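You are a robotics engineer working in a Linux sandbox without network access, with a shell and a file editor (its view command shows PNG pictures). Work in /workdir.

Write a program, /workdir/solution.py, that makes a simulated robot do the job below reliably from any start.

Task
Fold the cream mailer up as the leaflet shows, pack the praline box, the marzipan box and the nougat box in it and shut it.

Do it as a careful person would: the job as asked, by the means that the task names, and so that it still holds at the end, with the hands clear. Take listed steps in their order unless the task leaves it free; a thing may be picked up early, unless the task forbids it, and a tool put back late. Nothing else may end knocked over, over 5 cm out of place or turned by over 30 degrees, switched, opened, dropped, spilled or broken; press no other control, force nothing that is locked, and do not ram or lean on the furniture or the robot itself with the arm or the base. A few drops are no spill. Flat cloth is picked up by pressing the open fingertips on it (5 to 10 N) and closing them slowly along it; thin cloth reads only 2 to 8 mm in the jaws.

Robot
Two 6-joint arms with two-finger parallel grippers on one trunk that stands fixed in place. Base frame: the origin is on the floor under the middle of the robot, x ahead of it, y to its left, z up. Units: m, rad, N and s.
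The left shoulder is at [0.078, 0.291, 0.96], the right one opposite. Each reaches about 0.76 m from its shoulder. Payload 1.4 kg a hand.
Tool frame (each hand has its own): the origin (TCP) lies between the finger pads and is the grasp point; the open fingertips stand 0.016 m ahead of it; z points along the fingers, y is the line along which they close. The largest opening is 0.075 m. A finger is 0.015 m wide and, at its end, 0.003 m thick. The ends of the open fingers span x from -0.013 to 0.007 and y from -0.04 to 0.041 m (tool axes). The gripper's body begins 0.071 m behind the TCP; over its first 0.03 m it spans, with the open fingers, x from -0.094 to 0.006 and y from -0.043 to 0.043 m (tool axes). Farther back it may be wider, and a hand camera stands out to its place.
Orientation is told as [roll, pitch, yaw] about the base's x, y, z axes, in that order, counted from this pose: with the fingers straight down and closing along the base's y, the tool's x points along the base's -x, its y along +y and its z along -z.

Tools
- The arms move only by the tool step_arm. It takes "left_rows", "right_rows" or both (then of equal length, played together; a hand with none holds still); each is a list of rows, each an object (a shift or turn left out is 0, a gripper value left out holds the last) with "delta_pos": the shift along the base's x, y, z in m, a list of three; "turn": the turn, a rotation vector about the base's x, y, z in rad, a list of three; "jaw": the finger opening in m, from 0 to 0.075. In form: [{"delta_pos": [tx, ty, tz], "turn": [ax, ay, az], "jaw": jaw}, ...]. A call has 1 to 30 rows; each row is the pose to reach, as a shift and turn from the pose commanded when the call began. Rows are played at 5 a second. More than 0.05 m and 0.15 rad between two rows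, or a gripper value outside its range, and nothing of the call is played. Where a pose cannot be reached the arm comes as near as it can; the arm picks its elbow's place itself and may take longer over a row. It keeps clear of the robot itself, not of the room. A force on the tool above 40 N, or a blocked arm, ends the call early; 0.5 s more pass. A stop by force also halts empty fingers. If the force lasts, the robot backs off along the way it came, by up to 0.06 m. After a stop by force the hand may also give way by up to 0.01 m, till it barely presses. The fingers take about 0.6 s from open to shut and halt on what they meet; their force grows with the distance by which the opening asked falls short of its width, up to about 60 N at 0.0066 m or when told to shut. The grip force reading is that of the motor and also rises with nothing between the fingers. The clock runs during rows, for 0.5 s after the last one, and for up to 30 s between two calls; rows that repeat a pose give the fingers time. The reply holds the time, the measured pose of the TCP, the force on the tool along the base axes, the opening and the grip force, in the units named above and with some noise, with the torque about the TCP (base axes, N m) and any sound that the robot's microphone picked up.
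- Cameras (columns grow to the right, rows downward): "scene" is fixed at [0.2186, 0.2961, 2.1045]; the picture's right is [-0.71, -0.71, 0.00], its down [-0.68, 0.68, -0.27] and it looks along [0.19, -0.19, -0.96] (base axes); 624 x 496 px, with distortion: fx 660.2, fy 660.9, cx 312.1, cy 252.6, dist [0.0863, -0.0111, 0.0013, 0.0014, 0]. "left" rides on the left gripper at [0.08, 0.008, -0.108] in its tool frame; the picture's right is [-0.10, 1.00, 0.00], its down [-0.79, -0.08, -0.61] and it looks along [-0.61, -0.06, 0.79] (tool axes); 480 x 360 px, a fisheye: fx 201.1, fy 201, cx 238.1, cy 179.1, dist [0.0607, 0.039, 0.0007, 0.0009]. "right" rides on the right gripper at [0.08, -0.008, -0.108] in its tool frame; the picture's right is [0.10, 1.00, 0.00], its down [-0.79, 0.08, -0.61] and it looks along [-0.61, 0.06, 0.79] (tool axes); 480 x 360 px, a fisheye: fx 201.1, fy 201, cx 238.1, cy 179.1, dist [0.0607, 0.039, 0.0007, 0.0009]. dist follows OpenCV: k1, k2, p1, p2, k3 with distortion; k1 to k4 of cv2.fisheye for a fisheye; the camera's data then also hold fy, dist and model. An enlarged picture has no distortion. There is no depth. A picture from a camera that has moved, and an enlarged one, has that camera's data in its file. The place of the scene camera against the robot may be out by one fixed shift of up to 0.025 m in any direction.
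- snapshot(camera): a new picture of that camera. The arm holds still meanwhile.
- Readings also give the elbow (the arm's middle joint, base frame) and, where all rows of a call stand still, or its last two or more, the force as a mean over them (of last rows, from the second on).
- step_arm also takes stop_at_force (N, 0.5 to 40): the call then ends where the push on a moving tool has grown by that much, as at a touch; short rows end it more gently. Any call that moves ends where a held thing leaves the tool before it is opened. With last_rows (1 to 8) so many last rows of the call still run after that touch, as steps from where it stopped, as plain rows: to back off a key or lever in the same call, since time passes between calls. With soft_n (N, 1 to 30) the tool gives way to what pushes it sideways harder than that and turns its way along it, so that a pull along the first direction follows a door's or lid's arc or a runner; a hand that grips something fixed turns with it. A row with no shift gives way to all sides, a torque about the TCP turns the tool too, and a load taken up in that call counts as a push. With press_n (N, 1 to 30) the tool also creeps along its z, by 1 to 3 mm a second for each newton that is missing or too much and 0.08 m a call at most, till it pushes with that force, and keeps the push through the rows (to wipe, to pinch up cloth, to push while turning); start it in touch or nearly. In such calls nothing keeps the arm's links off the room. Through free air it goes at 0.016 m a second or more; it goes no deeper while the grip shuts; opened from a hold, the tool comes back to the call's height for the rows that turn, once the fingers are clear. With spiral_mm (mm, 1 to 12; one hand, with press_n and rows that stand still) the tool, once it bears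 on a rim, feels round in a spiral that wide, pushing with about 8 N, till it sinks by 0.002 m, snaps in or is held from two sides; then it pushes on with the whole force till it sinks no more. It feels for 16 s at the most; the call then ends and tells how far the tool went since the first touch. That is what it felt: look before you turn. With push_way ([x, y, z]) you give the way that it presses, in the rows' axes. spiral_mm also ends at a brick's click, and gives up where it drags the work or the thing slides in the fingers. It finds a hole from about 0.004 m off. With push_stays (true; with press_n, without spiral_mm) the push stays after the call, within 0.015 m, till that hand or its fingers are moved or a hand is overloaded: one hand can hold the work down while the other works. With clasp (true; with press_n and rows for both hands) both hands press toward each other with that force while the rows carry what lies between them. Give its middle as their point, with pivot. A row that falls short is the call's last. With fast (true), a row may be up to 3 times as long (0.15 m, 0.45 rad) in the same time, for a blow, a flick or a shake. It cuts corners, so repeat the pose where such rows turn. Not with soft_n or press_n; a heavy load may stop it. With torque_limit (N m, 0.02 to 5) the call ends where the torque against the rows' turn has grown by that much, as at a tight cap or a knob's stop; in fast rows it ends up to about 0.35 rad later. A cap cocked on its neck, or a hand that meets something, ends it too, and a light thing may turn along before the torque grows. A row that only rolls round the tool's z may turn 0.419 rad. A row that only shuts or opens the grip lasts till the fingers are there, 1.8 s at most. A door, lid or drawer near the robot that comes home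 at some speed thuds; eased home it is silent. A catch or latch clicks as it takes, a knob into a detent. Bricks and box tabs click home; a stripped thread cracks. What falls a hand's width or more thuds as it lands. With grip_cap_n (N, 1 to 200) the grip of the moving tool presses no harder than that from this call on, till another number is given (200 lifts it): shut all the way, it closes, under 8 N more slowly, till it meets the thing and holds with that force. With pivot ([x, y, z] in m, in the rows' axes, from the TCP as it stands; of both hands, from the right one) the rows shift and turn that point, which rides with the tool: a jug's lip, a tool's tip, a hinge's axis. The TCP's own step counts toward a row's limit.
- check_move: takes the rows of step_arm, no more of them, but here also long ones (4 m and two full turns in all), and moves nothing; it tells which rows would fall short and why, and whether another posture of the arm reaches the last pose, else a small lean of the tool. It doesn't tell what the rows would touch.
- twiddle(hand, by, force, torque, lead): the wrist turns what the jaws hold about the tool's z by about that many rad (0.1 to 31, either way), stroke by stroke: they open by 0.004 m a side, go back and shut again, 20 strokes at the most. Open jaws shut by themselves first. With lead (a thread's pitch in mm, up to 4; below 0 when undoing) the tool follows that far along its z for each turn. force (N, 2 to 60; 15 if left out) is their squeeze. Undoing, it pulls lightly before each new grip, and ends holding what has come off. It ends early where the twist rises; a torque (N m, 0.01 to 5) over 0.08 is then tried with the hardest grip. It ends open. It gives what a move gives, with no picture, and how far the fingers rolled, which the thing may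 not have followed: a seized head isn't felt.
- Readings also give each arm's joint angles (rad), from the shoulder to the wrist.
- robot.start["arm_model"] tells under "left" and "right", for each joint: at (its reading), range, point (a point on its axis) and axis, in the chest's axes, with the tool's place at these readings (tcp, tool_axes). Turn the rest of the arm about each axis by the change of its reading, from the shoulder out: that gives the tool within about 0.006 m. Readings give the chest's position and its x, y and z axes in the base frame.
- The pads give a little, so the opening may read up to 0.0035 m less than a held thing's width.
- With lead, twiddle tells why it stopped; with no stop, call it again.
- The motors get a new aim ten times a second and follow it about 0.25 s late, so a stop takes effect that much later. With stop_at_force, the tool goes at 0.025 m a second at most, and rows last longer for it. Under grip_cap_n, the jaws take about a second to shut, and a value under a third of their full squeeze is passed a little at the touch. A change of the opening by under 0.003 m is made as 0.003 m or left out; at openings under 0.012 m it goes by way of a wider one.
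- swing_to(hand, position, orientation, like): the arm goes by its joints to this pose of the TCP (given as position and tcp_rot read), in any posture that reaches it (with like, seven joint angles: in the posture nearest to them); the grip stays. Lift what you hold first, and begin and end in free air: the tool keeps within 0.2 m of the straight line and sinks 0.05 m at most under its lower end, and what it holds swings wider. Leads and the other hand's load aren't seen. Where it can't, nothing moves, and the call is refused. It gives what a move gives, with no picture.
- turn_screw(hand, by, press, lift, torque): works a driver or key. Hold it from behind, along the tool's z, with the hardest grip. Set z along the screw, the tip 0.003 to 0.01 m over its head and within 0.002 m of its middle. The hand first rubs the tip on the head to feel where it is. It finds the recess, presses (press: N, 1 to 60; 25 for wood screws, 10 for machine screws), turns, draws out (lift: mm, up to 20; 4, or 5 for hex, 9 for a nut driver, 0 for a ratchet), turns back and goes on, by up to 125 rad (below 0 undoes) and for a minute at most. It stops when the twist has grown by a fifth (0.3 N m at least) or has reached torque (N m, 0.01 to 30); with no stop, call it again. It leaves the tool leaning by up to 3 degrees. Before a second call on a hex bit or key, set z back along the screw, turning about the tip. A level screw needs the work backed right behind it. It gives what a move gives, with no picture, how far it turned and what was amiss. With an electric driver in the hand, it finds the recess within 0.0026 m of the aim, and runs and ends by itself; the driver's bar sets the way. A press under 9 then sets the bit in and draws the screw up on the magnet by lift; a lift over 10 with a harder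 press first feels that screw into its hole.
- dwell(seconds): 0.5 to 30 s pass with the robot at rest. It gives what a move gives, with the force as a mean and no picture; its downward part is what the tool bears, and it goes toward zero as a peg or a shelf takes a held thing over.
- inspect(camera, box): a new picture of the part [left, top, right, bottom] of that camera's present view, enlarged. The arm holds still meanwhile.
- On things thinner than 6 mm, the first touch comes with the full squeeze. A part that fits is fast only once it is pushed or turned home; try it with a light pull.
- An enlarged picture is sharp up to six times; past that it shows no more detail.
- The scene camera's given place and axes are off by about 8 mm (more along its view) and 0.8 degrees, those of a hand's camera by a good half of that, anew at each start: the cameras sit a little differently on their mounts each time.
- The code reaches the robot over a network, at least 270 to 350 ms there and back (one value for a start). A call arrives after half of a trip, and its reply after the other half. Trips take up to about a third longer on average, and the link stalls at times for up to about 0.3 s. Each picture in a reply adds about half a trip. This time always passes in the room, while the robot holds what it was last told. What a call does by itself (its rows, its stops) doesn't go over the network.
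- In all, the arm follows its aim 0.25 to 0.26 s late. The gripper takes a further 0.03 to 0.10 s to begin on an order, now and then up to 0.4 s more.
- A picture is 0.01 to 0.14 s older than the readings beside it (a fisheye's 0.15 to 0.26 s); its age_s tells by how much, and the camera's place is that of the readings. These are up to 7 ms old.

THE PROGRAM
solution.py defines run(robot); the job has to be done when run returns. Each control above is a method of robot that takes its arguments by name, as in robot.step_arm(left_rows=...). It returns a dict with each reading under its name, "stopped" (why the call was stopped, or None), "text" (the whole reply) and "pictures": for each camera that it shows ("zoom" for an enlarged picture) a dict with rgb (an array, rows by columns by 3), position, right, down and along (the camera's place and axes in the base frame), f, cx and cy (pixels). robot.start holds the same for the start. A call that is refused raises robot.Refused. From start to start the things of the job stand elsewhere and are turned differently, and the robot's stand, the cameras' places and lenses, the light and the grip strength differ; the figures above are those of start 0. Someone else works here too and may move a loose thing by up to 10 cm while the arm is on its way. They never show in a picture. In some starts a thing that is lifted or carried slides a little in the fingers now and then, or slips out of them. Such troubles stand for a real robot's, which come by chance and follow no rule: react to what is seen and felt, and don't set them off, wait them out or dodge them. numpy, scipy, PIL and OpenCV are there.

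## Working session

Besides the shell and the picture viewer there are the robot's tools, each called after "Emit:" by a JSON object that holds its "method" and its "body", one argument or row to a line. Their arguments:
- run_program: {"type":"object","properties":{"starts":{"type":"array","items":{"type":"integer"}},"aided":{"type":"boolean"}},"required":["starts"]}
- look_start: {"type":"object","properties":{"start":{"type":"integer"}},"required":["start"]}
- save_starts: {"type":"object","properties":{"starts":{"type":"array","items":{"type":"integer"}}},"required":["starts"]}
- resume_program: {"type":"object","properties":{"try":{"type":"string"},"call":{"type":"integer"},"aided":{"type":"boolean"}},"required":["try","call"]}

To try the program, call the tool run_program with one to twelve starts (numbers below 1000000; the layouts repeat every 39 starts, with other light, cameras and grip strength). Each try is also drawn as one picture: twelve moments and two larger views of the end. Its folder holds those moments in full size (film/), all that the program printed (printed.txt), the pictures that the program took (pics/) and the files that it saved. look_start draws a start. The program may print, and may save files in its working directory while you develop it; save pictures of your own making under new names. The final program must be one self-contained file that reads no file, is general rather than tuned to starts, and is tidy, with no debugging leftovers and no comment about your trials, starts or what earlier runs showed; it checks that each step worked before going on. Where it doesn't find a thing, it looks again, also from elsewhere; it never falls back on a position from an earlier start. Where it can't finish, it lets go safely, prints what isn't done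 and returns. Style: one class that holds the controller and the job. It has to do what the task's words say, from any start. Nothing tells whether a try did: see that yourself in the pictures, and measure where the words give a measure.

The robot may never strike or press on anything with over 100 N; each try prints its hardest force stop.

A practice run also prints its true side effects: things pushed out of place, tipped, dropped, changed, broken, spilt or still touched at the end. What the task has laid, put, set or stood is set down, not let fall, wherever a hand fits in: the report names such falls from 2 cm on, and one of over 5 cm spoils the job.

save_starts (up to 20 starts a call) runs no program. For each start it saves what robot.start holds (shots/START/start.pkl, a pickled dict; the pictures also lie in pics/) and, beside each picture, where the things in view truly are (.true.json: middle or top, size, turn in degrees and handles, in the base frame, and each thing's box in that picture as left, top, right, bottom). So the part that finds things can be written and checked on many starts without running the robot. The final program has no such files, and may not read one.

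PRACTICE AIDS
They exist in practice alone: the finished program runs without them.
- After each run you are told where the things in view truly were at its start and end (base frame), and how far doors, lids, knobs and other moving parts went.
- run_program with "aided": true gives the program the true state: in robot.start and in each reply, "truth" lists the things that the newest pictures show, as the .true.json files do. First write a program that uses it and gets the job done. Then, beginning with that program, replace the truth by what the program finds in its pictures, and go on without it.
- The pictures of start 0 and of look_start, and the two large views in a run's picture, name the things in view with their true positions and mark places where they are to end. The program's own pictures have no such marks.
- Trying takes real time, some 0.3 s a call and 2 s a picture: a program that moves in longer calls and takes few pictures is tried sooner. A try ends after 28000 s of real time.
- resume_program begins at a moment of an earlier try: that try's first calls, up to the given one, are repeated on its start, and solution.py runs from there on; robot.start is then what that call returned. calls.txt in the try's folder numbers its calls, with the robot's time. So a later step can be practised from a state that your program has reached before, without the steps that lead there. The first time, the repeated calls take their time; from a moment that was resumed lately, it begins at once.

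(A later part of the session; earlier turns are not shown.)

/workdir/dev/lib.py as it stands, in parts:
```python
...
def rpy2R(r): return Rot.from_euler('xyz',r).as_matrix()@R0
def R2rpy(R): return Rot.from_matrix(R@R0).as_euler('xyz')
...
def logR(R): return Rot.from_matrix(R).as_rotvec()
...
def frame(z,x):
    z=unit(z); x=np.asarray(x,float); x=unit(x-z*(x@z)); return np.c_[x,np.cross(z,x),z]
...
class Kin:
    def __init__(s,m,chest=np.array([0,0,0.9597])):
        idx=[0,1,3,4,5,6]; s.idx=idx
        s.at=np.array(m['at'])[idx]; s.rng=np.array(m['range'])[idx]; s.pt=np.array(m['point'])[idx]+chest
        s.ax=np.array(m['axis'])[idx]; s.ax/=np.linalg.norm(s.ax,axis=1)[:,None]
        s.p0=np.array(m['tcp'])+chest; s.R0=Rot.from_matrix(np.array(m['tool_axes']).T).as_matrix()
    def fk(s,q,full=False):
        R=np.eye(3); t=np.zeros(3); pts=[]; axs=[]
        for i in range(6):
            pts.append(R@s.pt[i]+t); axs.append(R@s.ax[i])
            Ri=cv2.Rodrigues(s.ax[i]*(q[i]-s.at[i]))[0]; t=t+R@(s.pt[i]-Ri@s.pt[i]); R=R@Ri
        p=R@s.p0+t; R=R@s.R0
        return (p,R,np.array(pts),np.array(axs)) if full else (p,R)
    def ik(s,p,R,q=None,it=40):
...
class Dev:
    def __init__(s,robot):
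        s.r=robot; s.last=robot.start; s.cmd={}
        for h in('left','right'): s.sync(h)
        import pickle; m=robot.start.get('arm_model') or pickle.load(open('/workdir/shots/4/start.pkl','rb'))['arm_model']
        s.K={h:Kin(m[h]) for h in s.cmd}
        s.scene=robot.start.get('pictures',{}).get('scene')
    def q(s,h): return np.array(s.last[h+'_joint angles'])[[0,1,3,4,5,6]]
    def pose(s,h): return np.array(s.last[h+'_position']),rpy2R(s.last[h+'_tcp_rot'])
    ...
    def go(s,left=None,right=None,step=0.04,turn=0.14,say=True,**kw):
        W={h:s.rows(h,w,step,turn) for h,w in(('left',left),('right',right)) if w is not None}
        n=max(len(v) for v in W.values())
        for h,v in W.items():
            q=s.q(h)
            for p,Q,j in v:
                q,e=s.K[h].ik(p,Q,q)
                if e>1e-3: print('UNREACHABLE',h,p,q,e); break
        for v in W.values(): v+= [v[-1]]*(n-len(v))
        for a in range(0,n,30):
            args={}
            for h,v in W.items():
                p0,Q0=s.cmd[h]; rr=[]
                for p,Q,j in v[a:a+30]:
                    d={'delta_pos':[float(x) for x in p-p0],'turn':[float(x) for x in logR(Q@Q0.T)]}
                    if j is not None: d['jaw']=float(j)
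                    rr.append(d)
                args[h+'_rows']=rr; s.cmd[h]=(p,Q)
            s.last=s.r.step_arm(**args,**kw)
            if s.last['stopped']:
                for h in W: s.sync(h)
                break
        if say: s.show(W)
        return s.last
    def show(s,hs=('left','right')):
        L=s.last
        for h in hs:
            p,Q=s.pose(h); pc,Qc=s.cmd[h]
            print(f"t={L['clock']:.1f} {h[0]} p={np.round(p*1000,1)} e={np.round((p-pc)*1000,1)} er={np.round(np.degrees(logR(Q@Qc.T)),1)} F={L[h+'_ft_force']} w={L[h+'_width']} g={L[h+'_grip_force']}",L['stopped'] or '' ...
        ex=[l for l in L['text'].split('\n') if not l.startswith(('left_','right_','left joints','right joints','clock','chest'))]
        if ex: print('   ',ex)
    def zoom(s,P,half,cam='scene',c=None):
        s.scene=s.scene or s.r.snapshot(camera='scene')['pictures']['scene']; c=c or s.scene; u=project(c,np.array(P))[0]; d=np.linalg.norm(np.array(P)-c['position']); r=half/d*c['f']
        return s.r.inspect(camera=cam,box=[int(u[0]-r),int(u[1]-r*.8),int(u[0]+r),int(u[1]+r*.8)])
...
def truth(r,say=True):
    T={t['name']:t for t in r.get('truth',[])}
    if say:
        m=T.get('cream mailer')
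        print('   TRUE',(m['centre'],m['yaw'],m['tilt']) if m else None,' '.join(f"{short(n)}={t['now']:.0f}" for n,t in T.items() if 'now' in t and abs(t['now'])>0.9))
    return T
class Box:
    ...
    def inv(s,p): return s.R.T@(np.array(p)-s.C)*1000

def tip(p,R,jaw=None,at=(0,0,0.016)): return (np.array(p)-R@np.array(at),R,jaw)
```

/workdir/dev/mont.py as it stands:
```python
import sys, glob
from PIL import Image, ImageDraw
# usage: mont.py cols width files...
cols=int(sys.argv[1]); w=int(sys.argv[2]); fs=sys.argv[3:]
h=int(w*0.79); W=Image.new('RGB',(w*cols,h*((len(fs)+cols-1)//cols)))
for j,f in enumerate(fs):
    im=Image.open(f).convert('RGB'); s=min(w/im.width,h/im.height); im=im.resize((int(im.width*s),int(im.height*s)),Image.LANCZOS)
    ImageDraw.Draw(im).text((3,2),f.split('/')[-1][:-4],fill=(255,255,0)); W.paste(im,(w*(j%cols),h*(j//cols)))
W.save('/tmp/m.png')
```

Emit:
{"method": "run_program", "body": {
  "starts": [4],
  "aided": true
}}

```text
start 4: the program ran to its end; ended at 61 s after 33 calls; force stops 0; side effects: parcel is still touched; picture: runs/007_start4/film.png
truly, at the start (base frame, m): cream mailer middle [0.373, 0.062, 0.721], turned -87.0 degrees; praline box middle [0.372, -0.365, 0.739], turned 49.0 degrees; cream mailer inside top [0.377, 0.062, 0.723], turned -87.0 degrees; marzipan box middle [0.424, -0.307, 0.738], turned 49.0 degrees; nougat box middle [0.475, -0.248, 0.738], turned 49.0 degrees; cream mailer front wall middle [0.288, 0.057, 0.721], turned to 0.0 degrees (shut 90.0, open 0.0); cream mailer right front ear middle [0.295, -0.052, 0.721], turned to -0.0 degrees (shut 90.0, open 0.0); treats board middle [0.424, -0.307, 0.725], turned 49.0 degrees; cream mailer right outer wall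 middle [0.38, -0.058, 0.721], turned to -0.0 degrees (shut 90.0, open 0.0); cream mailer left front ear middle [0.283, 0.166, 0.721], turned to -0.0 degrees (shut 90.0, open 0.0); cream mailer right inner wall middle [0.384, -0.127, 0.721], turned to 0.0 degrees (shut 90.0, open 0.0); cream mailer right wall top middle [0.382, -0.093, 0.721], turned to 0.0 degrees (shut 90.0, open 0.0); cream mailer left outer wall middle [0.366, 0.182, 0.721], turned to -0.0 degrees (shut 90.0, open 0.0); cream mailer back wall middle [0.459, 0.067, 0.721], turned to -0.0 degrees (shut 90.0, open 0.0); cream mailer right back ear middle [0.463, -0.042, 0.721], turned to 0.0 degrees (shut 90.0, open 0.0); cream mailer left wall top middle [0.364, 0.216, 0.721], turned to 0.0 degrees (shut 90.0, open 0.0)
truly, at the end (base frame, m): cream mailer middle [0.373, 0.061, 0.721], turned -87.0 degrees; praline box middle [0.372, -0.365, 0.739], turned 49.0 degrees; cream mailer inside top [0.377, 0.061, 0.723], turned -87.0 degrees; marzipan box middle [0.424, -0.307, 0.738], turned 49.0 degrees; nougat box middle [0.475, -0.248, 0.738], turned 49.0 degrees; cream mailer right front ear middle [0.295, -0.052, 0.722], turned to -0.0 degrees (shut 90.0, open 0.0); cream mailer left outer wall middle [0.366, 0.181, 0.721], turned to 0.0 degrees (shut 90.0, open 0.0); cream mailer back wall middle [0.459, 0.066, 0.721], turned to 0.0 degrees (shut 90.0, open 0.0); cream mailer right outer wall middle [0.38, -0.059, 0.721], turned to 0.0 degrees (shut 90.0, open 0.0); cream mailer right wall top middle [0.382, -0.093, 0.721], turned to -0.0 degrees (shut 90.0, open 0.0); cream mailer front wall middle [0.288, 0.056, 0.721], turned to 0.0 degrees (shut 90.0, open 0.0); cream mailer left back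 ear middle [0.451, 0.175, 0.721], turned to 0.0 degrees (shut 90.0, open 0.0); cream mailer right inner wall middle [0.384, -0.128, 0.721], turned to 0.0 degrees (shut 90.0, open 0.0); cream mailer left front ear middle [0.283, 0.165, 0.721], turned to 0.0 degrees (shut 90.0, open 0.0); cream mailer left wall top middle [0.364, 0.216, 0.721], turned to -0.0 degrees (shut 90.0, open 0.0); cream mailer left inner wall middle [0.363, 0.25, 0.721], turned to -0.0 degrees (shut 90.0, open 0.0)
truly, parts that move: cream mailer front wall turns from 90 (shut) to 0 (open) degrees: 0 at the start, 0 to 0 on the way, 0 at the end; cream mailer right front ear turns from 90 (shut) to 0 (open) degrees: -0 at the start, -0 to -0 on the way, -0 at the end; cream mailer right outer wall turns from 90 (shut) to 0 (open) degrees: -0 at the start, -0 to -0 on the way, 0 at the end; cream mailer left front ear turns from 90 (shut) to 0 (open) degrees: -0 at the start, -0 to -0 on the way, 0 at the end; cream mailer right inner wall turns from 90 (shut) to 0 (open) degrees: 0 at the start, 0 to 0 on the way, 0 at the end; cream mailer right wall top turns from 90 (shut) to 0 (open) degrees: 0 at the start, 0 to 0 on the way, -0 at the end; cream mailer left outer wall turns from 90 (shut) to 0 (open) degrees: -0 at the start, -0 to -0 on the way, 0 at the end; cream mailer back wall turns from 90 (shut) to 0 (open) degrees: -0 at the start, -0 to -0 on the way, 0 at the end
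0.2] F=[-0.5, -0.8, 1.0] w=0.0 g=39.0 
t=2.3 r p=[ 300.9 -104.6  769.3] e=[ 3.4 -0.2  4.8] er=[-0.3 -0.8 -0.2] F=[-1.3, -0.8, 2.6] w=0.0 g=39.1 
t=4.8 l p=[373.5  94.6 737.8] e=[ 2.5 -2.8 22.8] er=[-1.   0.2  0.3] F=[-4.4, 4.3, 12.5] w=0.0 g=39.2 
t=4.8 r p=[ 298.6 -105.4  734.4] e=[ 1.1 -1.   5.9] er=[-0.3 -0.3 -0.3] F=[-1.4, -1.1, 5.3] w=0.0 g=38.9 
   TRUE ([0.373, 0.062, 0.721], -87.0, 0) 
t=7.7 r p=[ 298.1 -102.   735.3] e=[  2.2 -24.6   5.8] er=[-4.2  0.6 -1.8] F=[-0.7, -12.5, 13.8] w=0.0 g=38.9 
   TRUE ([0.373, 0.062, 0.721], -87.0, 0) 
t=9.9 r p=[291.1 -82.5 739.3] e=[-4.7 -7.1 -5.2] er=[-1.7  0.7  0. ] F=[-0.2, 0.0, -1.4] w=0.0 g=38.8 
   TRUE ([0.373, 0.062, 0.721], -87.0, 0) 
t=11.8 r p=[293.2 -75.2 747.4] e=[-2.2 -5.8 -7.1] er=[-1.2  0.1 -0.2] F=[1.5, -0.6, -1.8] w=0.0 g=38.6 
   TRUE ([0.373, 0.062, 0.721], -87.0, 0) 
t=13.9 r p=[291.8 -58.5 753.4] e=[-2.8 -4.  -6.1] er=[-0.7  0.2 -0.2] F=[-0.2, -1.0, -1.0] w=0.0 g=39.4 
   TRUE ([0.373, 0.062, 0.721], -87.0, 0) 
t=15.7 r p=[293.1 -40.1 765.6] e=[-0.7  0.4  1.8] er=[ 0.6 -0.5  0.4] F=[-2.4, -2.2, 0.4] w=0.0 g=38.9 
   TRUE ([0.373, 0.062, 0.721], -87.0, 0) 
t=17.8 r p=[294.7 -70.4 757.6] e=[-0.7 -1.  -1.9] er=[-0.8  0.8 -0.5] F=[2.3, 1.5, -1.9] w=0.0 g=38.9 
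   TRUE ([0.373, 0.062, 0.721], -87.0, 0) 
t=20.1 r p=[293.3 -31.2 765.7] e=[ 0.1 -0.7  1.9] er=[ 0.6 -0.4  0.3] F=[-2.1, -2.0, 1.1] w=0.0 g=39.3 
   TRUE ([0.373, 0.062, 0.721], -87.0, 0) 
t=22.3 r p=[293.2 -71.1 755.8] e=[-2.2 -1.7 -3.7] er=[-1.1  0.5 -0.3] F=[2.9, 2.0, -1.7] w=0.0 g=38.9 
   TRUE ([0.373, 0.062, 0.721], -87.0, 0) 
t=25.2 r p=[293.8 -21.9 765.7] e=[ 1.2 -1.4  1.9] er=[ 0.6 -0.4  0.1] F=[-2.6, -3.7, -0.2] w=0.0 g=38.6 
   TRUE ([0.373, 0.061, 0.721], -87.0, 0) 
t=27.6 r p=[293.3 -71.5 756.7] e=[-2.1 -2.1 -2.8] er=[-1.   0.5 -0.4] F=[0.6, 1.8, -1.6] w=0.0 g=38.9 
   TRUE ([0.373, 0.061, 0.721], -87.0, 0) 
t=30.6 r p=[292.7 -11.2 765.8] e=[ 0.7 -0.6  2. ] er=[ 0.5 -0.4  0.1] F=[0.1, 0.2, -0.6] w=0.0 g=39.1 
   TRUE ([0.373, 0.061, 0.721], -87.0, 0) 
t=33.3 r p=[294.  -69.6 756.9] e=[-1.4 -0.2 -2.6] er=[-0.9  0.5 -0.3] F=[2.2, 1.6, -1.2] w=0.0 g=38.5 
   TRUE ([0.373, 0.061, 0.721], -87.0, 0) 
t=36.5 r p=[291.8  -0.7 766.3] e=[ 0.3 -0.1  2.5] er=[ 1.  -0.3  0.4] F=[-1.7, -1.6, 1.2] w=0.0 g=39.2 
   TRUE ([0.373, 0.061, 0.721], -87.0, 0) 
t=39.3 r p=[293.3 -70.7 755.5] e=[-2.1 -1.3 -4. ] er=[-0.7  0.6 -0.3] F=[2.4, 1.5, -1.0] w=0.0 g=39.2 
   TRUE ([0.373, 0.061, 0.721], -87.0, 0) 
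   TRUE ([0.373, 0.061, 0.721], -87.0, 0)
```

```bash
cd /workdir; python3 dev/mont.py 3 420 $(ls runs/007_start4/pics/*zoom.png | head -3)
```

```text
(no output)
```

View /tmp/m.png

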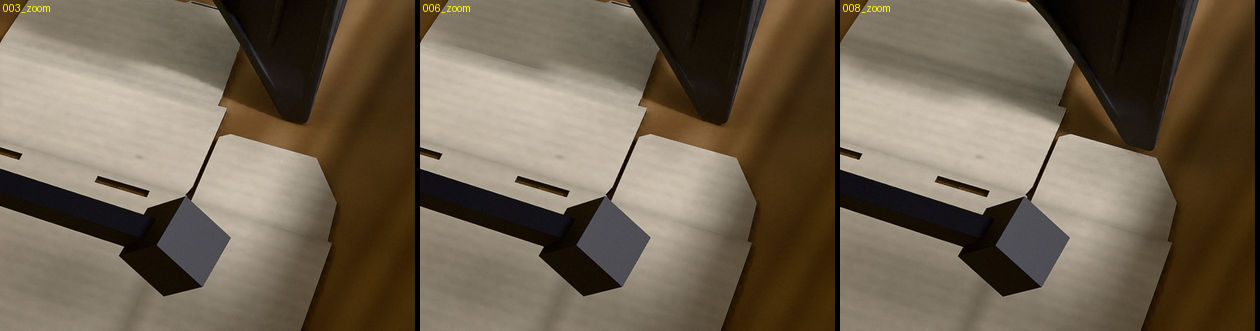

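```bash
cd /workdir
python3 - <<'E'
s=open('/workdir/dev/lib.py').read()
s=s.replace("""            s.last=s.r.step_arm(**args,**kw)
""","""            s.last=s.r.step_arm(**args,**kw); s.rec()
""")
s=s.replace("""    def q(s,h)""","""    def rec(s):
        import pickle
        with open('log.pkl','ab') as f: pickle.dump(({k:v for k,v in s.last.items() if k not in('pictures','text')},dict(s.cmd)),f)
    def swing(s,h,p,R,jaw=None):
        s.last=s.r.swing_to(hand=h,position=[float(x) for x in p],orientation=[float(x) for x in R2rpy(R)]); s.cmd[h]=(np.array(p,float),R); s.rec()
    def q(s,h)""")
s+='''
def readlog(f):
    import pickle; out=[]
    with open(f,'rb') as g:
        while True:
            try: out.append(pickle.load(g))
            except EOFError: return out
'''
open('/workdir/dev/lib.py','w').write(s)
E
cat > solution.py <<'E'
import sys, os, time
sys.path.insert(0,'/workdir/dev')
from lib import *
def run(robot):
    d=Dev(robot); B=Box(0.373,0.062,-86.7); S=np.radians
    def RR(t): return frame(B.d(-np.sin(S(t)),0,-np.cos(S(t))),B.d(0,-1,0))
    p=B(155,-85,80); R=RR(15)
    d.swing('right',p,R); print(d.last['text'][-300:])
    print(robot.check_move(right_rows=[{'delta_pos':[0.6,0,0]}])['text'])
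    K=d.K['right']; q0,e=K.ik(p,R,d.q('right'))
    t=time.time()
    for j in range(6):
        for a in (0.01,0.02,0.04,0.03,0.02,0.0,-0.04,0.0):
            q=q0.copy(); q[j]+=a
            d.go(right=[K.fk(q)],say=False)
    d.last=robot.dwell(seconds=3); d.rec()
    rng=np.random.default_rng(0)
    for k in range(30):
        q=q0+rng.uniform(-1,1,6)*np.array([.2,.1,.1,.2,.2,.3]); pp,RRR=K.fk(q)
        if pp[2]<0.77: continue
        d.go(right=[(pp,RRR)],say=False,step=0.02)
    print(time.time()-t, d.last['clock'])
E
```

```text
(no output)
```

Emit:
{"method": "run_program", "body": {
  "starts": [4]
}}

```text
start 4: the program ran to its end; ended at 107 s after 79 calls; force stops 0; side effects: none; picture: runs/008_start4/film.png
truly, at the start (base frame, m): cream mailer middle [0.373, 0.062, 0.721], turned -87.0 degrees; praline box middle [0.372, -0.365, 0.739], turned 49.0 degrees; cream mailer inside top [0.377, 0.062, 0.723], turned -87.0 degrees; marzipan box middle [0.424, -0.307, 0.738], turned 49.0 degrees; nougat box middle [0.475, -0.248, 0.738], turned 49.0 degrees; cream mailer front wall middle [0.288, 0.057, 0.721], turned to 0.0 degrees (shut 90.0, open 0.0); cream mailer right front ear middle [0.295, -0.052, 0.721], turned to -0.0 degrees (shut 90.0, open 0.0); treats board middle [0.424, -0.307, 0.725], turned 49.0 degrees; cream mailer right outer wall middle [0.38, -0.058, 0.721], turned to -0.0 degrees (shut 90.0, open 0.0); cream mailer left front ear middle [0.283, 0.166, 0.721], turned to -0.0 degrees (shut 90.0, open 0.0); cream mailer right inner wall middle [0.384, -0.127, 0.721], turned to 0.0 degrees (shut 90.0, open 0.0); cream mailer right wall top middle [0.382, -0.093, 0.721], turned to 0.0 degrees (shut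 90.0, open 0.0); cream mailer left outer wall middle [0.366, 0.182, 0.721], turned to -0.0 degrees (shut 90.0, open 0.0); cream mailer back wall middle [0.459, 0.067, 0.721], turned to -0.0 degrees (shut 90.0, open 0.0); cream mailer right back ear middle [0.463, -0.042, 0.721], turned to 0.0 degrees (shut 90.0, open 0.0); cream mailer left wall top middle [0.364, 0.216, 0.721], turned to 0.0 degrees (shut 90.0, open 0.0)
truly, at the end (base frame, m): cream mailer middle [0.373, 0.062, 0.721], turned -87.0 degrees; praline box middle [0.372, -0.365, 0.739], turned 49.0 degrees; cream mailer inside top [0.377, 0.062, 0.723], turned -87.0 degrees; marzipan box middle [0.424, -0.307, 0.738], turned 49.0 degrees; nougat box middle [0.475, -0.248, 0.738], turned 49.0 degrees; cream mailer right front ear middle [0.295, -0.052, 0.721], turned to -0.0 degrees (shut 90.0, open 0.0); cream mailer right inner wall middle [0.384, -0.127, 0.721], turned to 0.0 degrees (shut 90.0, open 0.0); cream mailer right wall top middle [0.382, -0.093, 0.721], turned to 0.0 degrees (shut 90.0, open 0.0); cream mailer right outer wall middle [0.38, -0.058, 0.721], turned to -0.0 degrees (shut 90.0, open 0.0); cream mailer front wall middle [0.288, 0.057, 0.721], turned to 0.0 degrees (shut 90.0, open 0.0); treats board middle [0.424, -0.307, 0.725], turned 49.0 degrees; cream mailer right back ear middle [0.463, -0.042, 0.721], turned to 0.0 degrees (shut 90.0, open 0.0); cream mailer left front ear middle [0.283, 0.166, 0.721], turned to -0.0 degrees (shut 90.0, open 0.0); cream mailer left outer wall middle [0.366, 0.182, 0.721], turned to -0.0 degrees (shut 90.0, open 0.0); cream mailer back wall middle [0.459, 0.067, 0.721], turned to -0.0 degrees (shut 90.0, open 0.0); cream mailer left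 wall top middle [0.364, 0.216, 0.721], turned to 0.0 degrees (shut 90.0, open 0.0)
truly, parts that move: cream mailer front wall turns from 90 (shut) to 0 (open) degrees: 0 at the start, 0 to 0 on the way, 0 at the end; cream mailer right front ear turns from 90 (shut) to 0 (open) degrees: -0 at the start, -0 to -0 on the way, -0 at the end; cream mailer right outer wall turns from 90 (shut) to 0 (open) degrees: -0 at the start, -0 to -0 on the way, -0 at the end; cream mailer left front ear turns from 90 (shut) to 0 (open) degrees: -0 at the start, -0 to -0 on the way, -0 at the end; cream mailer right inner wall turns from 90 (shut) to 0 (open) degrees: 0 at the start, 0 to 0 on the way, 0 at the end; cream mailer right wall top turns from 90 (shut) to 0 (open) degrees: 0 at the start, 0 to 0 on the way, 0 at the end; cream mailer left outer wall turns from 90 (shut) to 0 (open) degrees: -0 at the start, -0 to -0 on the way, -0 at the end; cream mailer back wall turns from 90 (shut) to 0 (open) degrees: -0 at the start, -0 to -0 on the way, -0 at the end
-0.6, 1.4]
right_wrist_torque: [-0.08, 0.02, 0.03]
right_width: 0.075
right_grip_force: 0.1
right_joint angles: [0.52, 0.419, 0.0, 2.101, 0.496, 1.351, 0.469]
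right_elbow: [0.1712, -0.2371, 1.2008]
chest position: [0.0001, -0.0, 0.9599]
chest axes: [[1.0, 0.0, 0.0], [0.0, 1.0, 0.0], [0.0, 0.0, 1.0]]
right hand would fall short: row 1 (row 1: the arm can't take that pose from this posture; short by 0.373 m and 0.0 rad; no clear posture reaches the last pose from here)
71.68790650367737 107.0
```

```bash
cd /workdir; cat > /tmp/a.py <<'E'
import sys; sys.path.insert(0,'/workdir/dev')
from lib import *
import pickle
L=readlog('runs/008_start4/log.pkl'); K=Kin(pickle.load(open('shots/4/start.pkl','rb'))['arm_model']['right'])
qp=None
for i,(r,c) in enumerate(L):
    q=np.array(r['right_joint angles'])[[0,1,3,4,5,6]]
    qm,_=K.ik(np.array(r['right_position']),rpy2R(r['right_tcp_rot']),q)
    qc,_=K.ik(*c['right'],q)
    if qp is None: qp=qc; print('qm-q',(qm-q)*1000)
    f=lambda v:' '.join(f'{x:5.0f}' for x in v)
    if i<66: print(i,f((qc-qp)*1000),'|',f((qm-qc)*1000),'|',r['right_ft_force'])
    qp=qc
E
python3 /tmp/a.py
```

```text
qm-q [-0.6332 -0.2279  0.9902  0.7696 -0.3855  1.5642]
0     0     0     0     0     0     0 |     1    -3    -8     5    14    -5 | [-0.3, -0.6, 1.4]
1    10    -0    -0     0     0    -0 |    -4    -3    -7     7     6    -3 | [0.6, -0.7, -0.4]
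2    10    -0     0    -0    -0    -0 |    -8    -3    -8     7     5    -4 | [0.5, -0.6, 0.9]
3    20     0     0    -0     0     0 |    -6    -4    -7     6     4    -5 | [-0.4, -1.0, 1.1]
4   -10     0    -0    -0     0     0 |     0    -3    -6     5     4    -4 | [0.2, 0.1, 1.2]
5   -10    -0     0    -0    -0     0 |     3    -2    -8     8     3    -4 | [-1.3, -0.3, 0.6]
6   -20    -0     0     0     0    -0 |     1    -2    -7     8     5    -4 | [0.4, 0.2, 0.5]
7   -40     0    -0    -0     0     0 |    -2    -3     1    -0     5    -4 | [-2.3, -0.8, 0.2]
8    40     0     0    -0    -0     0 |    -9    -3     0    -1     4    -4 | [1.6, 0.0, 0.0]
9     0    10     0    -0    -0     0 |    -3    -9    -1    -2     5     0 | [-1.5, -2.6, 0.5]
10     0    10     0    -0     0     0 |    -0   -12    -1     0     5     1 | [-0.8, 0.4, 1.0]
11    -0    20     0     0     0     0 |    -1    -9     2    -1     4     0 | [-0.6, -0.8, 1.2]
12     0   -10    -0    -0     0    -0 |    -1     0     1    -1     4     0 | [-0.1, -1.4, 0.0]
13     0   -10    -0    -0    -0     0 |    -2    11     2    -3     3     1 | [0.9, 1.1, -1.1]
14     0   -20     0    -0     0     0 |     0    16     1     0     4     1 | [2.9, 0.8, -2.8]
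15    -0   -40    -0     0    -0    -0 |     1    10     1    -1     3     0 | [1.3, 0.0, -0.9]
16     0    40    -0     0    -0     0 |     1   -11     1    -2     3     2 | [-0.1, 0.6, 1.5]
17    -0     0    10     0    -0    -0 |     0   -12     3    -5     2     2 | [-0.1, -0.5, 1.6]
18    -0    -0    10    -0    -0     0 |     2   -11     4    -6     3     1 | [-1.7, -0.3, 0.6]
19     0     0    20     0     0    -0 |     1    -9     1    -5     2     0 | [0.9, 0.0, 0.4]
20     0    -0   -10    -0     0     0 |    -1    -9    12    -3     3     0 | [-1.5, -0.1, 0.1]
21    -0    -0   -10     0     0    -0 |     1    -8    12    -1     1     1 | [-3.5, -1.6, 0.8]
22     0     0   -20    -0    -0     0 |     2    -8     5     2     3     1 | [0.7, 0.0, -0.7]
23    -0    -0   -40    -0     0    -0 |     1    -8     7     2     1     1 | [0.5, 0.5, 0.3]
24     0     0    40     0    -0     0 |    -0    -7    -5     1     1     1 | [0.7, 0.7, 0.7]
25     0    -0     0    10     0     0 |     1    -7    -6    -0     1     0 | [-2.7, -0.9, 1.5]
26    -0     0    -0    10    -0    -0 |    -1    -7    -4    -3     1     1 | [-0.5, 0.4, -0.5]
27     0     0    -0    20    -0     0 |     2    -9     1    -4     2     1 | [0.3, 0.2, 0.1]
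28     0    -0     0   -10    -0     0 |     1    -6    -2     5     2     0 | [0.0, 0.3, 0.4]
29     0    -0     0   -10    -0     0 |     3    -7    -1     5     4     2 | [1.8, 0.0, -0.2]
30    -0     0    -0   -20     0    -0 |     1    -7     1     2     2     0 | [-0.5, 0.6, 1.0]
31    -0     0    -0   -40     0    -0 |     2    -7     2     1     3     3 | [-0.1, 0.8, 0.2]
32     0     0    -0    40     0    -0 |    -1    -5     0    -4     3     1 | [-2.4, -2.3, 0.3]
33    -0     0    -0     0    10    -0 |    -1    -4     0    -4    -4    -0 | [-1.1, -0.2, 1.1]
34    -0     0    -0     0    10    -0 |    -1    -6     2    -7   -11     1 | [0.8, 0.1, -0.5]
35     0    -0     0    -0    20     0 |    -0    -5     1    -6    -7    -0 | [-2.0, 0.0, 0.7]
36     0    -0    -0     0   -10     0 |     1    -5     1    -6     3     1 | [-0.3, -0.8, 0.9]
37    -0     0     0    -0   -10    -0 |     1    -5     1    -6     8     1 | [-0.4, 0.1, 0.6]
38    -0     0    -0     0   -20    -0 |    -3    -4    -0    -4     4    -2 | [-1.6, -1.4, -0.1]
39    -0    -0     0    -0   -40     0 |     0    -5     1    -6    10     1 | [0.7, 0.3, -0.5]
40    -0     0    -0     0    40    -0 |     1    -5     1    -6    -9     0 | [2.2, -0.2, -0.9]
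41     0    -0     0    -0     0    10 |    -1    -6     1    -5    -5    -9 | [1.3, 1.1, 0.7]
42    -0     0     0    -0    -0    10 |    -2    -4     1    -1    -6   -10 | [0.4, -0.3, 0.4]
43     0    -0    -0     0     0    20 |    -1    -5     1    -1    -6    -9 | [-0.7, 0.2, 0.6]
44    -0     0    -0     0    -0   -10 |     1    -5     1     0    -2    -0 | [1.0, 0.1, 0.0]
45    -0     0    -0     0    -0   -10 |    -1    -5     3    -3    -3     3 | [-0.3, 0.6, 0.7]
46    -0    -0     0    -0    -0   -20 |     1    -5     2    -0     1     8 | [-2.5, -0.5, 1.5]
47    -0    -0    -0     0     0   -40 |    -2    -4     1    -1     0     8 | [-1.8, -0.7, 0.2]
48     0     0    -0    -0     0    40 |    -0    -4    -0     1     0    -9 | [0.4, -0.1, -0.5]
49     0    -0     0    -0    -0    -0 |    -0    -4     1     1     0    -9 | [-0.5, -0.4, -0.4]
50    55   -46   -92  -193   125   248 |    -8    14     5    14   -11    -9 | [-0.5, -1.3, -0.8]
51   -12    92   101   367     1  -546 |    -1   -14    -2    -6    -7    11 | [0.8, 0.4, 1.1]
52   100  -139    37  -304    19   323 |   -23    36   -13    74   -23   -67 | [2.2, 0.8, -0.5]
53  -223    78  -140   -21   -77    63 |   -27    14    -9    79   -18   -86 | [-4.5, -0.4, 2.0]
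54   126    -8   194   343     6     2 |   -31    37    -5    27   -18   -85 | [0.8, 0.2, 1.3]
55    29     1  -172  -104   -64  -204 |   -19    38    -9    72     4   -60 | [0.9, 0.0, -1.5]
56   -38   -10    51    68  -119   188 |   -21    46   -15    53    -5   -93 | [3.3, 1.9, -1.8]
57  -103   -38    12   -38     1  -343 |   -10    50   -23    80     7   -68 | [0.6, -0.1, -0.9]
58    27    10   -72   -86    27   372 |   -27    40    -8    79   -20   -97 | [-0.9, -1.4, 0.0]
59   -82   149    55  -190   132   153 |   -38    17   -22    76   -44   -97 | [-2.2, 0.4, 1.7]
60    96     2    27   128    -4    41 |   -46    27   -13    43   -37   -98 | [1.4, -0.5, 0.9]
61   203   -99    52    29   -36  -126 |   -32    47    -5    45   -17   -73 | [0.4, -0.8, -0.2]
62  -214    55    -9   174  -166   -34 |   -33    46     1    45    -8   -97 | [-3.0, -0.6, 1.2]
63   205    47  -139   -27   347   137 |   -31    21    13    42   -33   -71 | [-0.9, -1.4, 0.7]
64  -311     1   175   -17  -200  -435 |   -20    47   -22    35    16   -69 | [0.4, 1.4, 1.5]
65   261   -10  -125  -113   -15   419 |   -33    37     6    66   -24   -94 | [-0.1, -0.4, -0.7]
```

```bash
cd /workdir
cat > solution.py <<'E'
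import sys, os, time
sys.path.insert(0,'/workdir/dev')
from lib import *
def run(robot):
    d=Dev(robot); B=Box(0.373,0.062,-86.7); S=np.radians
    RL=frame(B.d(np.sin(S(20)),0,-np.cos(S(20))),B.d(0,-1,0))
    def RR(t): return frame(B.d(-np.sin(S(t)),0,-np.cos(S(t))),B.d(0,-1,0))
    def F(u,z,t=10,w=0.04): return tip(B(u,-85,z),RR(t),w,(0,-w/2,0.016))
    d.swing('right',*F(146,60)[:2])
    d.go(left=[tip(B(-30,0,60),RL,0)],right=[F(146,30)],say=False)
    d.go(left=[tip(B(-30,0,-20),RL,0)],right=[F(146,-5)],step=0.01)
    def look():
        truth(d.zoom(B(130,-110,20),0.09))
    def go(*a,**k): d.go(right=[F(*a)],**k); truth(d.last)
    look()
    go(135,-3,step=0.004)
    go(122,-2,step=0.004); look()
    go(122,6,step=0.002)
    go(122,14,step=0.002); look()
    go(115,25,step=0.004); look()
    for u in (95,85,75,65,55):
        go(u,30,10,0.06,step=0.008)
        go(125,30,10,0.06,step=0.01)
    d.last=robot.dwell(seconds=20); look()
E
```

```text
(no output)
```

Emit:
{"method": "run_program", "body": {
  "starts": [4],
  "aided": true
}}

```text
start 4: the program ran to its end; ended at 58 s after 24 calls; force stops 0; side effects: parcel is still touched; picture: runs/009_start4/film.png
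truly, at the start (base frame, m): cream mailer middle [0.373, 0.062, 0.721], turned -87.0 degrees; praline box middle [0.372, -0.365, 0.739], turned 49.0 degrees; cream mailer inside top [0.377, 0.062, 0.723], turned -87.0 degrees; marzipan box middle [0.424, -0.307, 0.738], turned 49.0 degrees; nougat box middle [0.475, -0.248, 0.738], turned 49.0 degrees; cream mailer front wall middle [0.288, 0.057, 0.721], turned to 0.0 degrees (shut 90.0, open 0.0); cream mailer right front ear middle [0.295, -0.052, 0.721], turned to -0.0 degrees (shut 90.0, open 0.0); treats board middle [0.424, -0.307, 0.725], turned 49.0 degrees; cream mailer right outer wall middle [0.38, -0.058, 0.721], turned to -0.0 degrees (shut 90.0, open 0.0); cream mailer left front ear middle [0.283, 0.166, 0.721], turned to -0.0 degrees (shut 90.0, open 0.0); cream mailer right inner wall middle [0.384, -0.127, 0.721], turned to 0.0 degrees (shut 90.0, open 0.0); cream mailer right wall top middle [0.382, -0.093, 0.721], turned to 0.0 degrees (shut 90.0, open 0.0); cream mailer left outer wall middle [0.366, 0.182, 0.721], turned to -0.0 degrees (shut 90.0, open 0.0); cream mailer back wall middle [0.459, 0.067, 0.721], turned to -0.0 degrees (shut 90.0, open 0.0); cream mailer right back ear middle [0.463, -0.042, 0.721], turned to 0.0 degrees (shut 90.0, open 0.0); cream mailer left wall top middle [0.364, 0.216, 0.721], turned to 0.0 degrees (shut 90.0, open 0.0)
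truly, at the end (base frame, m): cream mailer middle [0.373, 0.061, 0.721], turned -87.0 degrees; praline box middle [0.372, -0.365, 0.739], turned 49.0 degrees; cream mailer inside top [0.377, 0.061, 0.723], turned -87.0 degrees; marzipan box middle [0.424, -0.307, 0.738], turned 49.0 degrees; nougat box middle [0.475, -0.248, 0.738], turned 49.0 degrees; cream mailer right front ear middle [0.295, -0.052, 0.722], turned to 1.4 degrees (shut 90.0, open 0.0); cream mailer left outer wall middle [0.366, 0.181, 0.721], turned to 0.0 degrees (shut 90.0, open 0.0); cream mailer back wall middle [0.459, 0.066, 0.721], turned to 0.0 degrees (shut 90.0, open 0.0); cream mailer front wall middle [0.288, 0.056, 0.722], turned to 0.0 degrees (shut 90.0, open 0.0); cream mailer right outer wall middle [0.38, -0.059, 0.721], turned to 0.0 degrees (shut 90.0, open 0.0); cream mailer left back ear middle [0.451, 0.175, 0.721], turned to 0.0 degrees (shut 90.0, open 0.0); cream mailer right wall top middle [0.382, -0.093, 0.721], turned to -0.0 degrees (shut 90.0, open 0.0); cream mailer left front ear middle [0.283, 0.165, 0.722], turned to 0.0 degrees (shut 90.0, open 0.0); cream mailer left wall top middle [0.364, 0.216, 0.721], turned to -0.0 degrees (shut 90.0, open 0.0); cream mailer right inner wall middle [0.384, -0.128, 0.721], turned to 0.0 degrees (shut 90.0, open 0.0); cream mailer left inner wall middle [0.363, 0.25, 0.721], turned to -0.0 degrees (shut 90.0, open 0.0)
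truly, parts that move: cream mailer front wall turns from 90 (shut) to 0 (open) degrees: 0 at the start, 0 to 0 on the way, 0 at the end; cream mailer right front ear turns from 90 (shut) to 0 (open) degrees: -0 at the start, -0 to 1.4 on the way, 1.4 at the end; cream mailer right outer wall turns from 90 (shut) to 0 (open) degrees: -0 at the start, -0 to -0 on the way, 0 at the end; cream mailer left front ear turns from 90 (shut) to 0 (open) degrees: -0 at the start, -0 to -0 on the way, 0 at the end; cream mailer right inner wall turns from 90 (shut) to 0 (open) degrees: 0 at the start, 0 to 0 on the way, 0 at the end; cream mailer right wall top turns from 90 (shut) to 0 (open) degrees: 0 at the start, 0 to 0 on the way, -0 at the end; cream mailer left outer wall turns from 90 (shut) to 0 (open) degrees: -0 at the start, -0 to -0 on the way, 0 at the end; cream mailer back wall turns from 90 (shut) to 0 (open) degrees: -0 at the start, -0 to -0 on the way, 0 at the end
.04 g=0.1 
   TRUE ([0.373, 0.062, 0.721], -87.0, 0) 
t=7.7 r p=[295.2 -64.4 740.5] e=[ 0.3 -3.6  4.3] er=[-0.6 -0.3  0.2] F=[-2.0, -2.3, 0.4] w=0.04 g=0.0 
   TRUE ([0.373, 0.062, 0.721], -87.0, 0) 
t=9.3 r p=[295.  -56.2 740. ] e=[ 0.8 -8.4  2.8] er=[-1.3 -0.1  0. ] F=[-1.7, -2.7, 3.0] w=0.0401 g=0.1 
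   TRUE ([0.373, 0.062, 0.721], -87.0, 0) 
   TRUE ([0.373, 0.062, 0.721], -87.0, 0) 
t=11.4 r p=[294.9 -56.2 740.5] e=[ 0.7 -8.4 -4.7] er=[-1.3 -0.1  0.1] F=[0.1, -1.5, -1.2] w=0.0401 g=0.1 
   TRUE ([0.373, 0.062, 0.721], -87.0, 0) 
t=13.1 r p=[292.2 -55.4 745. ] e=[-2.  -7.6 -8.2] er=[-1.3  0.4  0.2] F=[0.6, 0.4, -2.3] w=0.04 g=0.1 
   TRUE ([0.373, 0.062, 0.721], -87.0, 0) RFE=1
   TRUE ([0.373, 0.062, 0.721], -87.0, 0) RFE=1
t=15.3 r p=[291.4 -46.6 755.5] e=[-2.4 -5.8 -8.7] er=[-1.1  0.4  0.1] F=[-0.4, -0.5, -1.6] w=0.04 g=0.2 
   TRUE ([0.373, 0.062, 0.721], -87.0, 0) RFE=1
   TRUE ([0.373, 0.062, 0.721], -87.0, 0) RFE=1
t=17.4 r p=[293.5 -13.2 772.1] e=[ 1.4 -2.2  1.1] er=[ 0.4 -0.7  0.2] F=[-2.7, -4.0, 1.7] w=0.06 g=0.1 
   TRUE ([0.373, 0.062, 0.721], -87.0, 0) RFE=1
t=18.9 r p=[291.4 -42.5 766.2] e=[-2.4 -1.5 -4.8] er=[-0.8  0.5 -0.2] F=[1.8, 2.4, -2.6] w=0.06 g=0.1 
   TRUE ([0.373, 0.062, 0.721], -87.0, 0) RFE=1
t=20.8 r p=[292.5  -3.1 773.3] e=[ 1.  -2.1  2.3] er=[ 0.6 -0.6  0.3] F=[-2.4, -1.2, 0.6] w=0.06 g=0.0 
   TRUE ([0.373, 0.062, 0.721], -87.0, 0) RFE=1
t=22.4 r p=[292.5 -41.4 767.2] e=[-1.3 -0.4 -3.8] er=[-0.7  0.4 -0.2] F=[0.8, 2.0, -1.4] w=0.06 g=0.1 
   TRUE ([0.373, 0.062, 0.721], -87.0, 0) RFE=1
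t=24.8 r p=[291.    7.9 773.7] e=[ 0.1 -1.1  2.7] er=[ 0.6 -0.3  0.2] F=[-2.5, -3.2, 1.4] w=0.06 g=0.1 
   TRUE ([0.373, 0.062, 0.721], -87.0, 0) RFE=1
t=26.6 r p=[290.6 -41.9 766.1] e=[-3.2 -0.9 -4.9] er=[-0.9  0.6 -0.3] F=[1.0, 1.4, -0.4] w=0.06 g=0.1 
   TRUE ([0.373, 0.061, 0.721], -87.0, 0) RFE=1
t=29.1 r p=[291.4  18.3 773. ] e=[ 1.1 -0.6  2. ] er=[ 0.7 -0.2  0.2] F=[-1.4, -3.6, 0.2] w=0.06 g=0.1 
   TRUE ([0.373, 0.061, 0.721], -87.0, 0) RFE=1
t=31.1 r p=[291.7 -40.4 766.4] e=[-2.1  0.6 -4.6] er=[-0.8  0.6 -0.2] F=[2.0, 1.9, -0.5] w=0.06 g=0.1 
   TRUE ([0.373, 0.061, 0.721], -87.0, 0) RFE=1
t=33.8 r p=[290.1  30.  773.5] e=[0.3 1.1 2.5] er=[ 0.8 -0.2  0.3] F=[-1.9, -3.3, 0.5] w=0.06 g=0.0 
   TRUE ([0.373, 0.061, 0.721], -87.0, 0) RFE=1
t=36.1 r p=[292.4 -42.  767. ] e=[-1.4 -1.  -4. ] er=[-0.9  0.5 -0.3] F=[2.3, 1.9, -1.6] w=0.06 g=0.1 
   TRUE ([0.373, 0.061, 0.721], -87.0, 0) RFE=1
   TRUE ([0.373, 0.061, 0.721], -87.0, 0) RFE=1
```

```bash
cd /workdir; python3 - <<'E'
s=open('/workdir/dev/lib.py').read()
s=s.replace("""print(f"t={L['clock']:.1f} {h[0]} p={np.round(p*1000,1)} e={np.round((p-pc)*1000,1)} er={np.round(np.degrees(logR(Q@Qc.T)),1)} F={L[h+'_ft_force']} w={L[h+'_width']} g={L[h+'_grip_force']}",L['stopped'] or '')""",
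"""f=lambda v:','.join(f'{x:.0f}' for x in v); B=s.B
            print(f"{L['clock']:.0f}s {h[0]} p={f(B.inv(p+Q@[0,0,0.016]))} e={f(B.R.T@(p-pc)*1000)} F={f(B.R.T@L[h+'_ft_force'])} w={L[h+'_width']*1000:.0f}",L['stopped'] or '',end=' ')""")
s=s.replace("""        if ex: print('   ',ex)""","""        if ex: print('   ',ex,end='')
        truth(L)""")
s=s.replace("""    def __init__(s,robot):
        s.r=robot;""","""    def __init__(s,robot,B=None):
        s.B=B; s.r=robot;""")
s=s.replace("""print('   TRUE',(m['centre'],m['yaw'],m['tilt']) if m else None,""","""print('|',(f"{m['centre'][0]*1000:.0f},{m['centre'][1]*1000:.0f},{m['yaw']:.0f},{m['tilt']}") if m else None,""")
open('/workdir/dev/lib.py','w').write(s)
E
cat > solution.py <<'E'
import sys, os, time
sys.path.insert(0,'/workdir/dev')
from lib import *
def run(robot):
    B=Box(0.373,0.062,-86.7); d=Dev(robot,B); S=np.radians
    RL=frame(B.d(np.sin(S(20)),0,-np.cos(S(20))),B.d(0,-1,0))
    def RR(t): return frame(B.d(-np.sin(S(t)),0,-np.cos(S(t))),B.d(0,-1,0))
    def F(u,z,t=10,w=0.04): return tip(B(u,-85,z),RR(t),w,(0,-w/2,0.016))
    d.swing('right',*F(146,60)[:2])
    d.go(left=[tip(B(-30,0,60),RL,0)],right=[F(146,30)],say=False)
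    d.go(left=[tip(B(-30,0,-20),RL,0)],right=[F(146,-5)],step=0.01)
    def look():
        d.zoom(B(130,-110,20),0.09)
    def go(*a,**k): d.go(right=[F(*a)],**k)
    look()
    go(108,-2,step=0.004)
    go(108,8,step=0.002)
    go(108,16,step=0.002); look()
    go(112,25,step=0.004)
    for u in (95,85,75,65,55):
        go(u,30,10,0.07,step=0.008)
        go(135,30,10,0.07,step=0.01)
    d.last=robot.dwell(seconds=20); d.show(['right']); look()
E
```

```text
(no output)
```

Emit:
{"method": "run_program", "body": {
  "starts": [4],
  "aided": true
}}

```text
start 4: the program ran to its end; ended at 59 s after 21 calls; force stops 0; side effects: parcel is still touched; picture: runs/010_start4/film.png
truly, at the start (base frame, m): cream mailer middle [0.373, 0.062, 0.721], turned -87.0 degrees; praline box middle [0.372, -0.365, 0.739], turned 49.0 degrees; cream mailer inside top [0.377, 0.062, 0.723], turned -87.0 degrees; marzipan box middle [0.424, -0.307, 0.738], turned 49.0 degrees; nougat box middle [0.475, -0.248, 0.738], turned 49.0 degrees; cream mailer front wall middle [0.288, 0.057, 0.721], turned to 0.0 degrees (shut 90.0, open 0.0); cream mailer right front ear middle [0.295, -0.052, 0.721], turned to -0.0 degrees (shut 90.0, open 0.0); treats board middle [0.424, -0.307, 0.725], turned 49.0 degrees; cream mailer right outer wall middle [0.38, -0.058, 0.721], turned to -0.0 degrees (shut 90.0, open 0.0); cream mailer left front ear middle [0.283, 0.166, 0.721], turned to -0.0 degrees (shut 90.0, open 0.0); cream mailer right inner wall middle [0.384, -0.127, 0.721], turned to 0.0 degrees (shut 90.0, open 0.0); cream mailer right wall top middle [0.382, -0.093, 0.721], turned to 0.0 degrees (shut 90.0, open 0.0); cream mailer left outer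 wall middle [0.366, 0.182, 0.721], turned to -0.0 degrees (shut 90.0, open 0.0); cream mailer back wall middle [0.459, 0.067, 0.721], turned to -0.0 degrees (shut 90.0, open 0.0); cream mailer right back ear middle [0.463, -0.042, 0.721], turned to 0.0 degrees (shut 90.0, open 0.0); cream mailer left wall top middle [0.364, 0.216, 0.721], turned to 0.0 degrees (shut 90.0, open 0.0)
truly, at the end (base frame, m): cream mailer middle [0.373, 0.062, 0.721], turned -87.0 degrees; praline box middle [0.372, -0.365, 0.739], turned 49.0 degrees; cream mailer inside top [0.377, 0.062, 0.723], turned -87.0 degrees; marzipan box middle [0.424, -0.307, 0.738], turned 49.0 degrees; nougat box middle [0.475, -0.248, 0.738], turned 49.0 degrees; cream mailer right front ear middle [0.294, -0.051, 0.722], turned to 0.0 degrees (shut 90.0, open 0.0); cream mailer left outer wall middle [0.368, 0.181, 0.722], turned to 0.0 degrees (shut 90.0, open 0.0); cream mailer back wall middle [0.459, 0.065, 0.721], turned to 0.0 degrees (shut 90.0, open 0.0); cream mailer front wall middle [0.288, 0.058, 0.722], turned to 0.0 degrees (shut 90.0, open 0.0); cream mailer right outer wall middle [0.379, -0.058, 0.721], turned to 0.0 degrees (shut 90.0, open 0.0); cream mailer right wall top middle [0.38, -0.093, 0.721], turned to -0.0 degrees (shut 90.0, open 0.0); cream mailer left back ear middle [0.452, 0.174, 0.722], turned to 0.0 degrees (shut 90.0, open 0.0); cream mailer left front ear middle [0.284, 0.166, 0.722], turned to 0.0 degrees (shut 90.0, open 0.0); cream mailer left wall top middle [0.366, 0.216, 0.722], turned to -0.0 degrees (shut 90.0, open 0.0); cream mailer right inner wall middle [0.382, -0.127, 0.721], turned to 0.0 degrees (shut 90.0, open 0.0); cream mailer left inner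 wall middle [0.365, 0.251, 0.722], turned to -0.0 degrees (shut 90.0, open 0.0)
truly, parts that move: cream mailer front wall turns from 90 (shut) to 0 (open) degrees: 0 at the start, 0 to 0 on the way, 0 at the end; cream mailer right front ear turns from 90 (shut) to 0 (open) degrees: -0 at the start, -0 to 6.5 on the way, 0 at the end; cream mailer right outer wall turns from 90 (shut) to 0 (open) degrees: -0 at the start, -0 to -0 on the way, 0 at the end; cream mailer left front ear turns from 90 (shut) to 0 (open) degrees: -0 at the start, -0 to -0 on the way, 0 at the end; cream mailer right inner wall turns from 90 (shut) to 0 (open) degrees: 0 at the start, 0 to 0 on the way, 0 at the end; cream mailer right wall top turns from 90 (shut) to 0 (open) degrees: 0 at the start, 0 to 0 on the way, -0 at the end; cream mailer left outer wall turns from 90 (shut) to 0 (open) degrees: -0 at the start, -0 to -0 on the way, 0 at the end; cream mailer back wall turns from 90 (shut) to 0 (open) degrees: -0 at the start, -0 to -0 on the way, 0 at the end
6s l p=-27,2,3 e=3,2,23 F=-5,-3,13 w=0  6s r p=125,-83,4 e=-1,2,6 F=1,-0,4 w=40  | 373,62,-87,0 
9s r p=110,-85,4 e=20,-0,2 F=7,-1,3 w=40  | 373,62,-87,0 
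11s r p=109,-86,4 e=19,-1,-7 F=4,0,-1 w=40  | 373,62,-87,0 
13s r p=109,-87,10 e=19,-1,-9 F=3,2,-2 w=40  | 373,62,-87,0 RFE=6
15s r p=102,-88,21 e=9,-3,-8 F=0,1,-2 w=40  | 373,62,-87,0 
16s r p=61,-83,38 e=1,2,2 F=4,-2,1 w=70  | 373,62,-87,0 
18s r p=101,-87,33 e=1,-2,-3 F=-2,2,-3 w=70  | 373,62,-87,0 
20s r p=52,-84,39 e=1,1,3 F=3,-3,0 w=70  | 373,62,-87,0 
22s r p=103,-88,32 e=2,-2,-4 F=-2,2,-1 w=70  | 373,62,-87,0 
25s r p=41,-84,38 e=1,1,2 F=2,-2,1 w=70  | 373,62,-87,0 
27s r p=102,-87,32 e=1,-2,-4 F=-2,4,-2 w=70  | 373,62,-87,0 
30s r p=30,-85,39 e=0,-1,3 F=4,-3,1 w=70  | 373,62,-87,0 
32s r p=103,-88,32 e=2,-3,-4 F=-1,1,1 w=70  | 373,62,-87,0 
35s r p=20,-85,38 e=0,-0,2 F=4,-4,1 w=70  | 373,62,-87,0 
37s r p=101,-87,32 e=1,-2,-4 F=-2,2,-1 w=70  | 373,62,-87,0 
58s r p=102,-87,32 e=1,-2,-4 F=-1,2,-1 w=70  | 373,62,-87,0
```

```bash
cd /workdir; cat > solution.py <<'E'
import sys, os, time
sys.path.insert(0,'/workdir/dev')
from lib import *
def run(robot):
    B=Box(0.373,0.062,-86.7); d=Dev(robot,B); S=np.radians
    RL=frame(B.d(np.sin(S(20)),0,-np.cos(S(20))),B.d(0,-1,0))
    def RR(t): return frame(B.d(-np.sin(S(t)),0,-np.cos(S(t))),B.d(0,-1,0))
    def F(u,z,t=10,w=0.04): return tip(B(u,-85,z),RR(t),w,(0,-w/2,0.016))
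    d.swing('right',*F(146,60)[:2])
    d.go(left=[tip(B(-30,0,60),RL,0)],right=[F(146,30)],say=False)
    d.go(left=[tip(B(-30,0,-20),RL,0)],right=[F(146,-5)],step=0.01)
    def look():
        d.zoom(B(130,-110,20),0.09)
    def go(*a,**k): d.go(right=[F(*a)],**k)
    go(102,-2,step=0.004)
    go(100,16,step=0.002); look()
    go(97,22,step=0.002)
    go(94,28,step=0.002)
    go(90,33,step=0.002); look()
    go(135,40,step=0.004); look()
    go(145,-3,step=0.008)
    go(120,0,step=0.008)
    for u in (110,95,85,75,65,55):
        go(u,28,10,0.07,step=0.008)
        go(138,22,10,0.07,step=0.01)
    d.last=robot.dwell(seconds=20); d.show(['right']); look()
E
```

```text
(no output)
```

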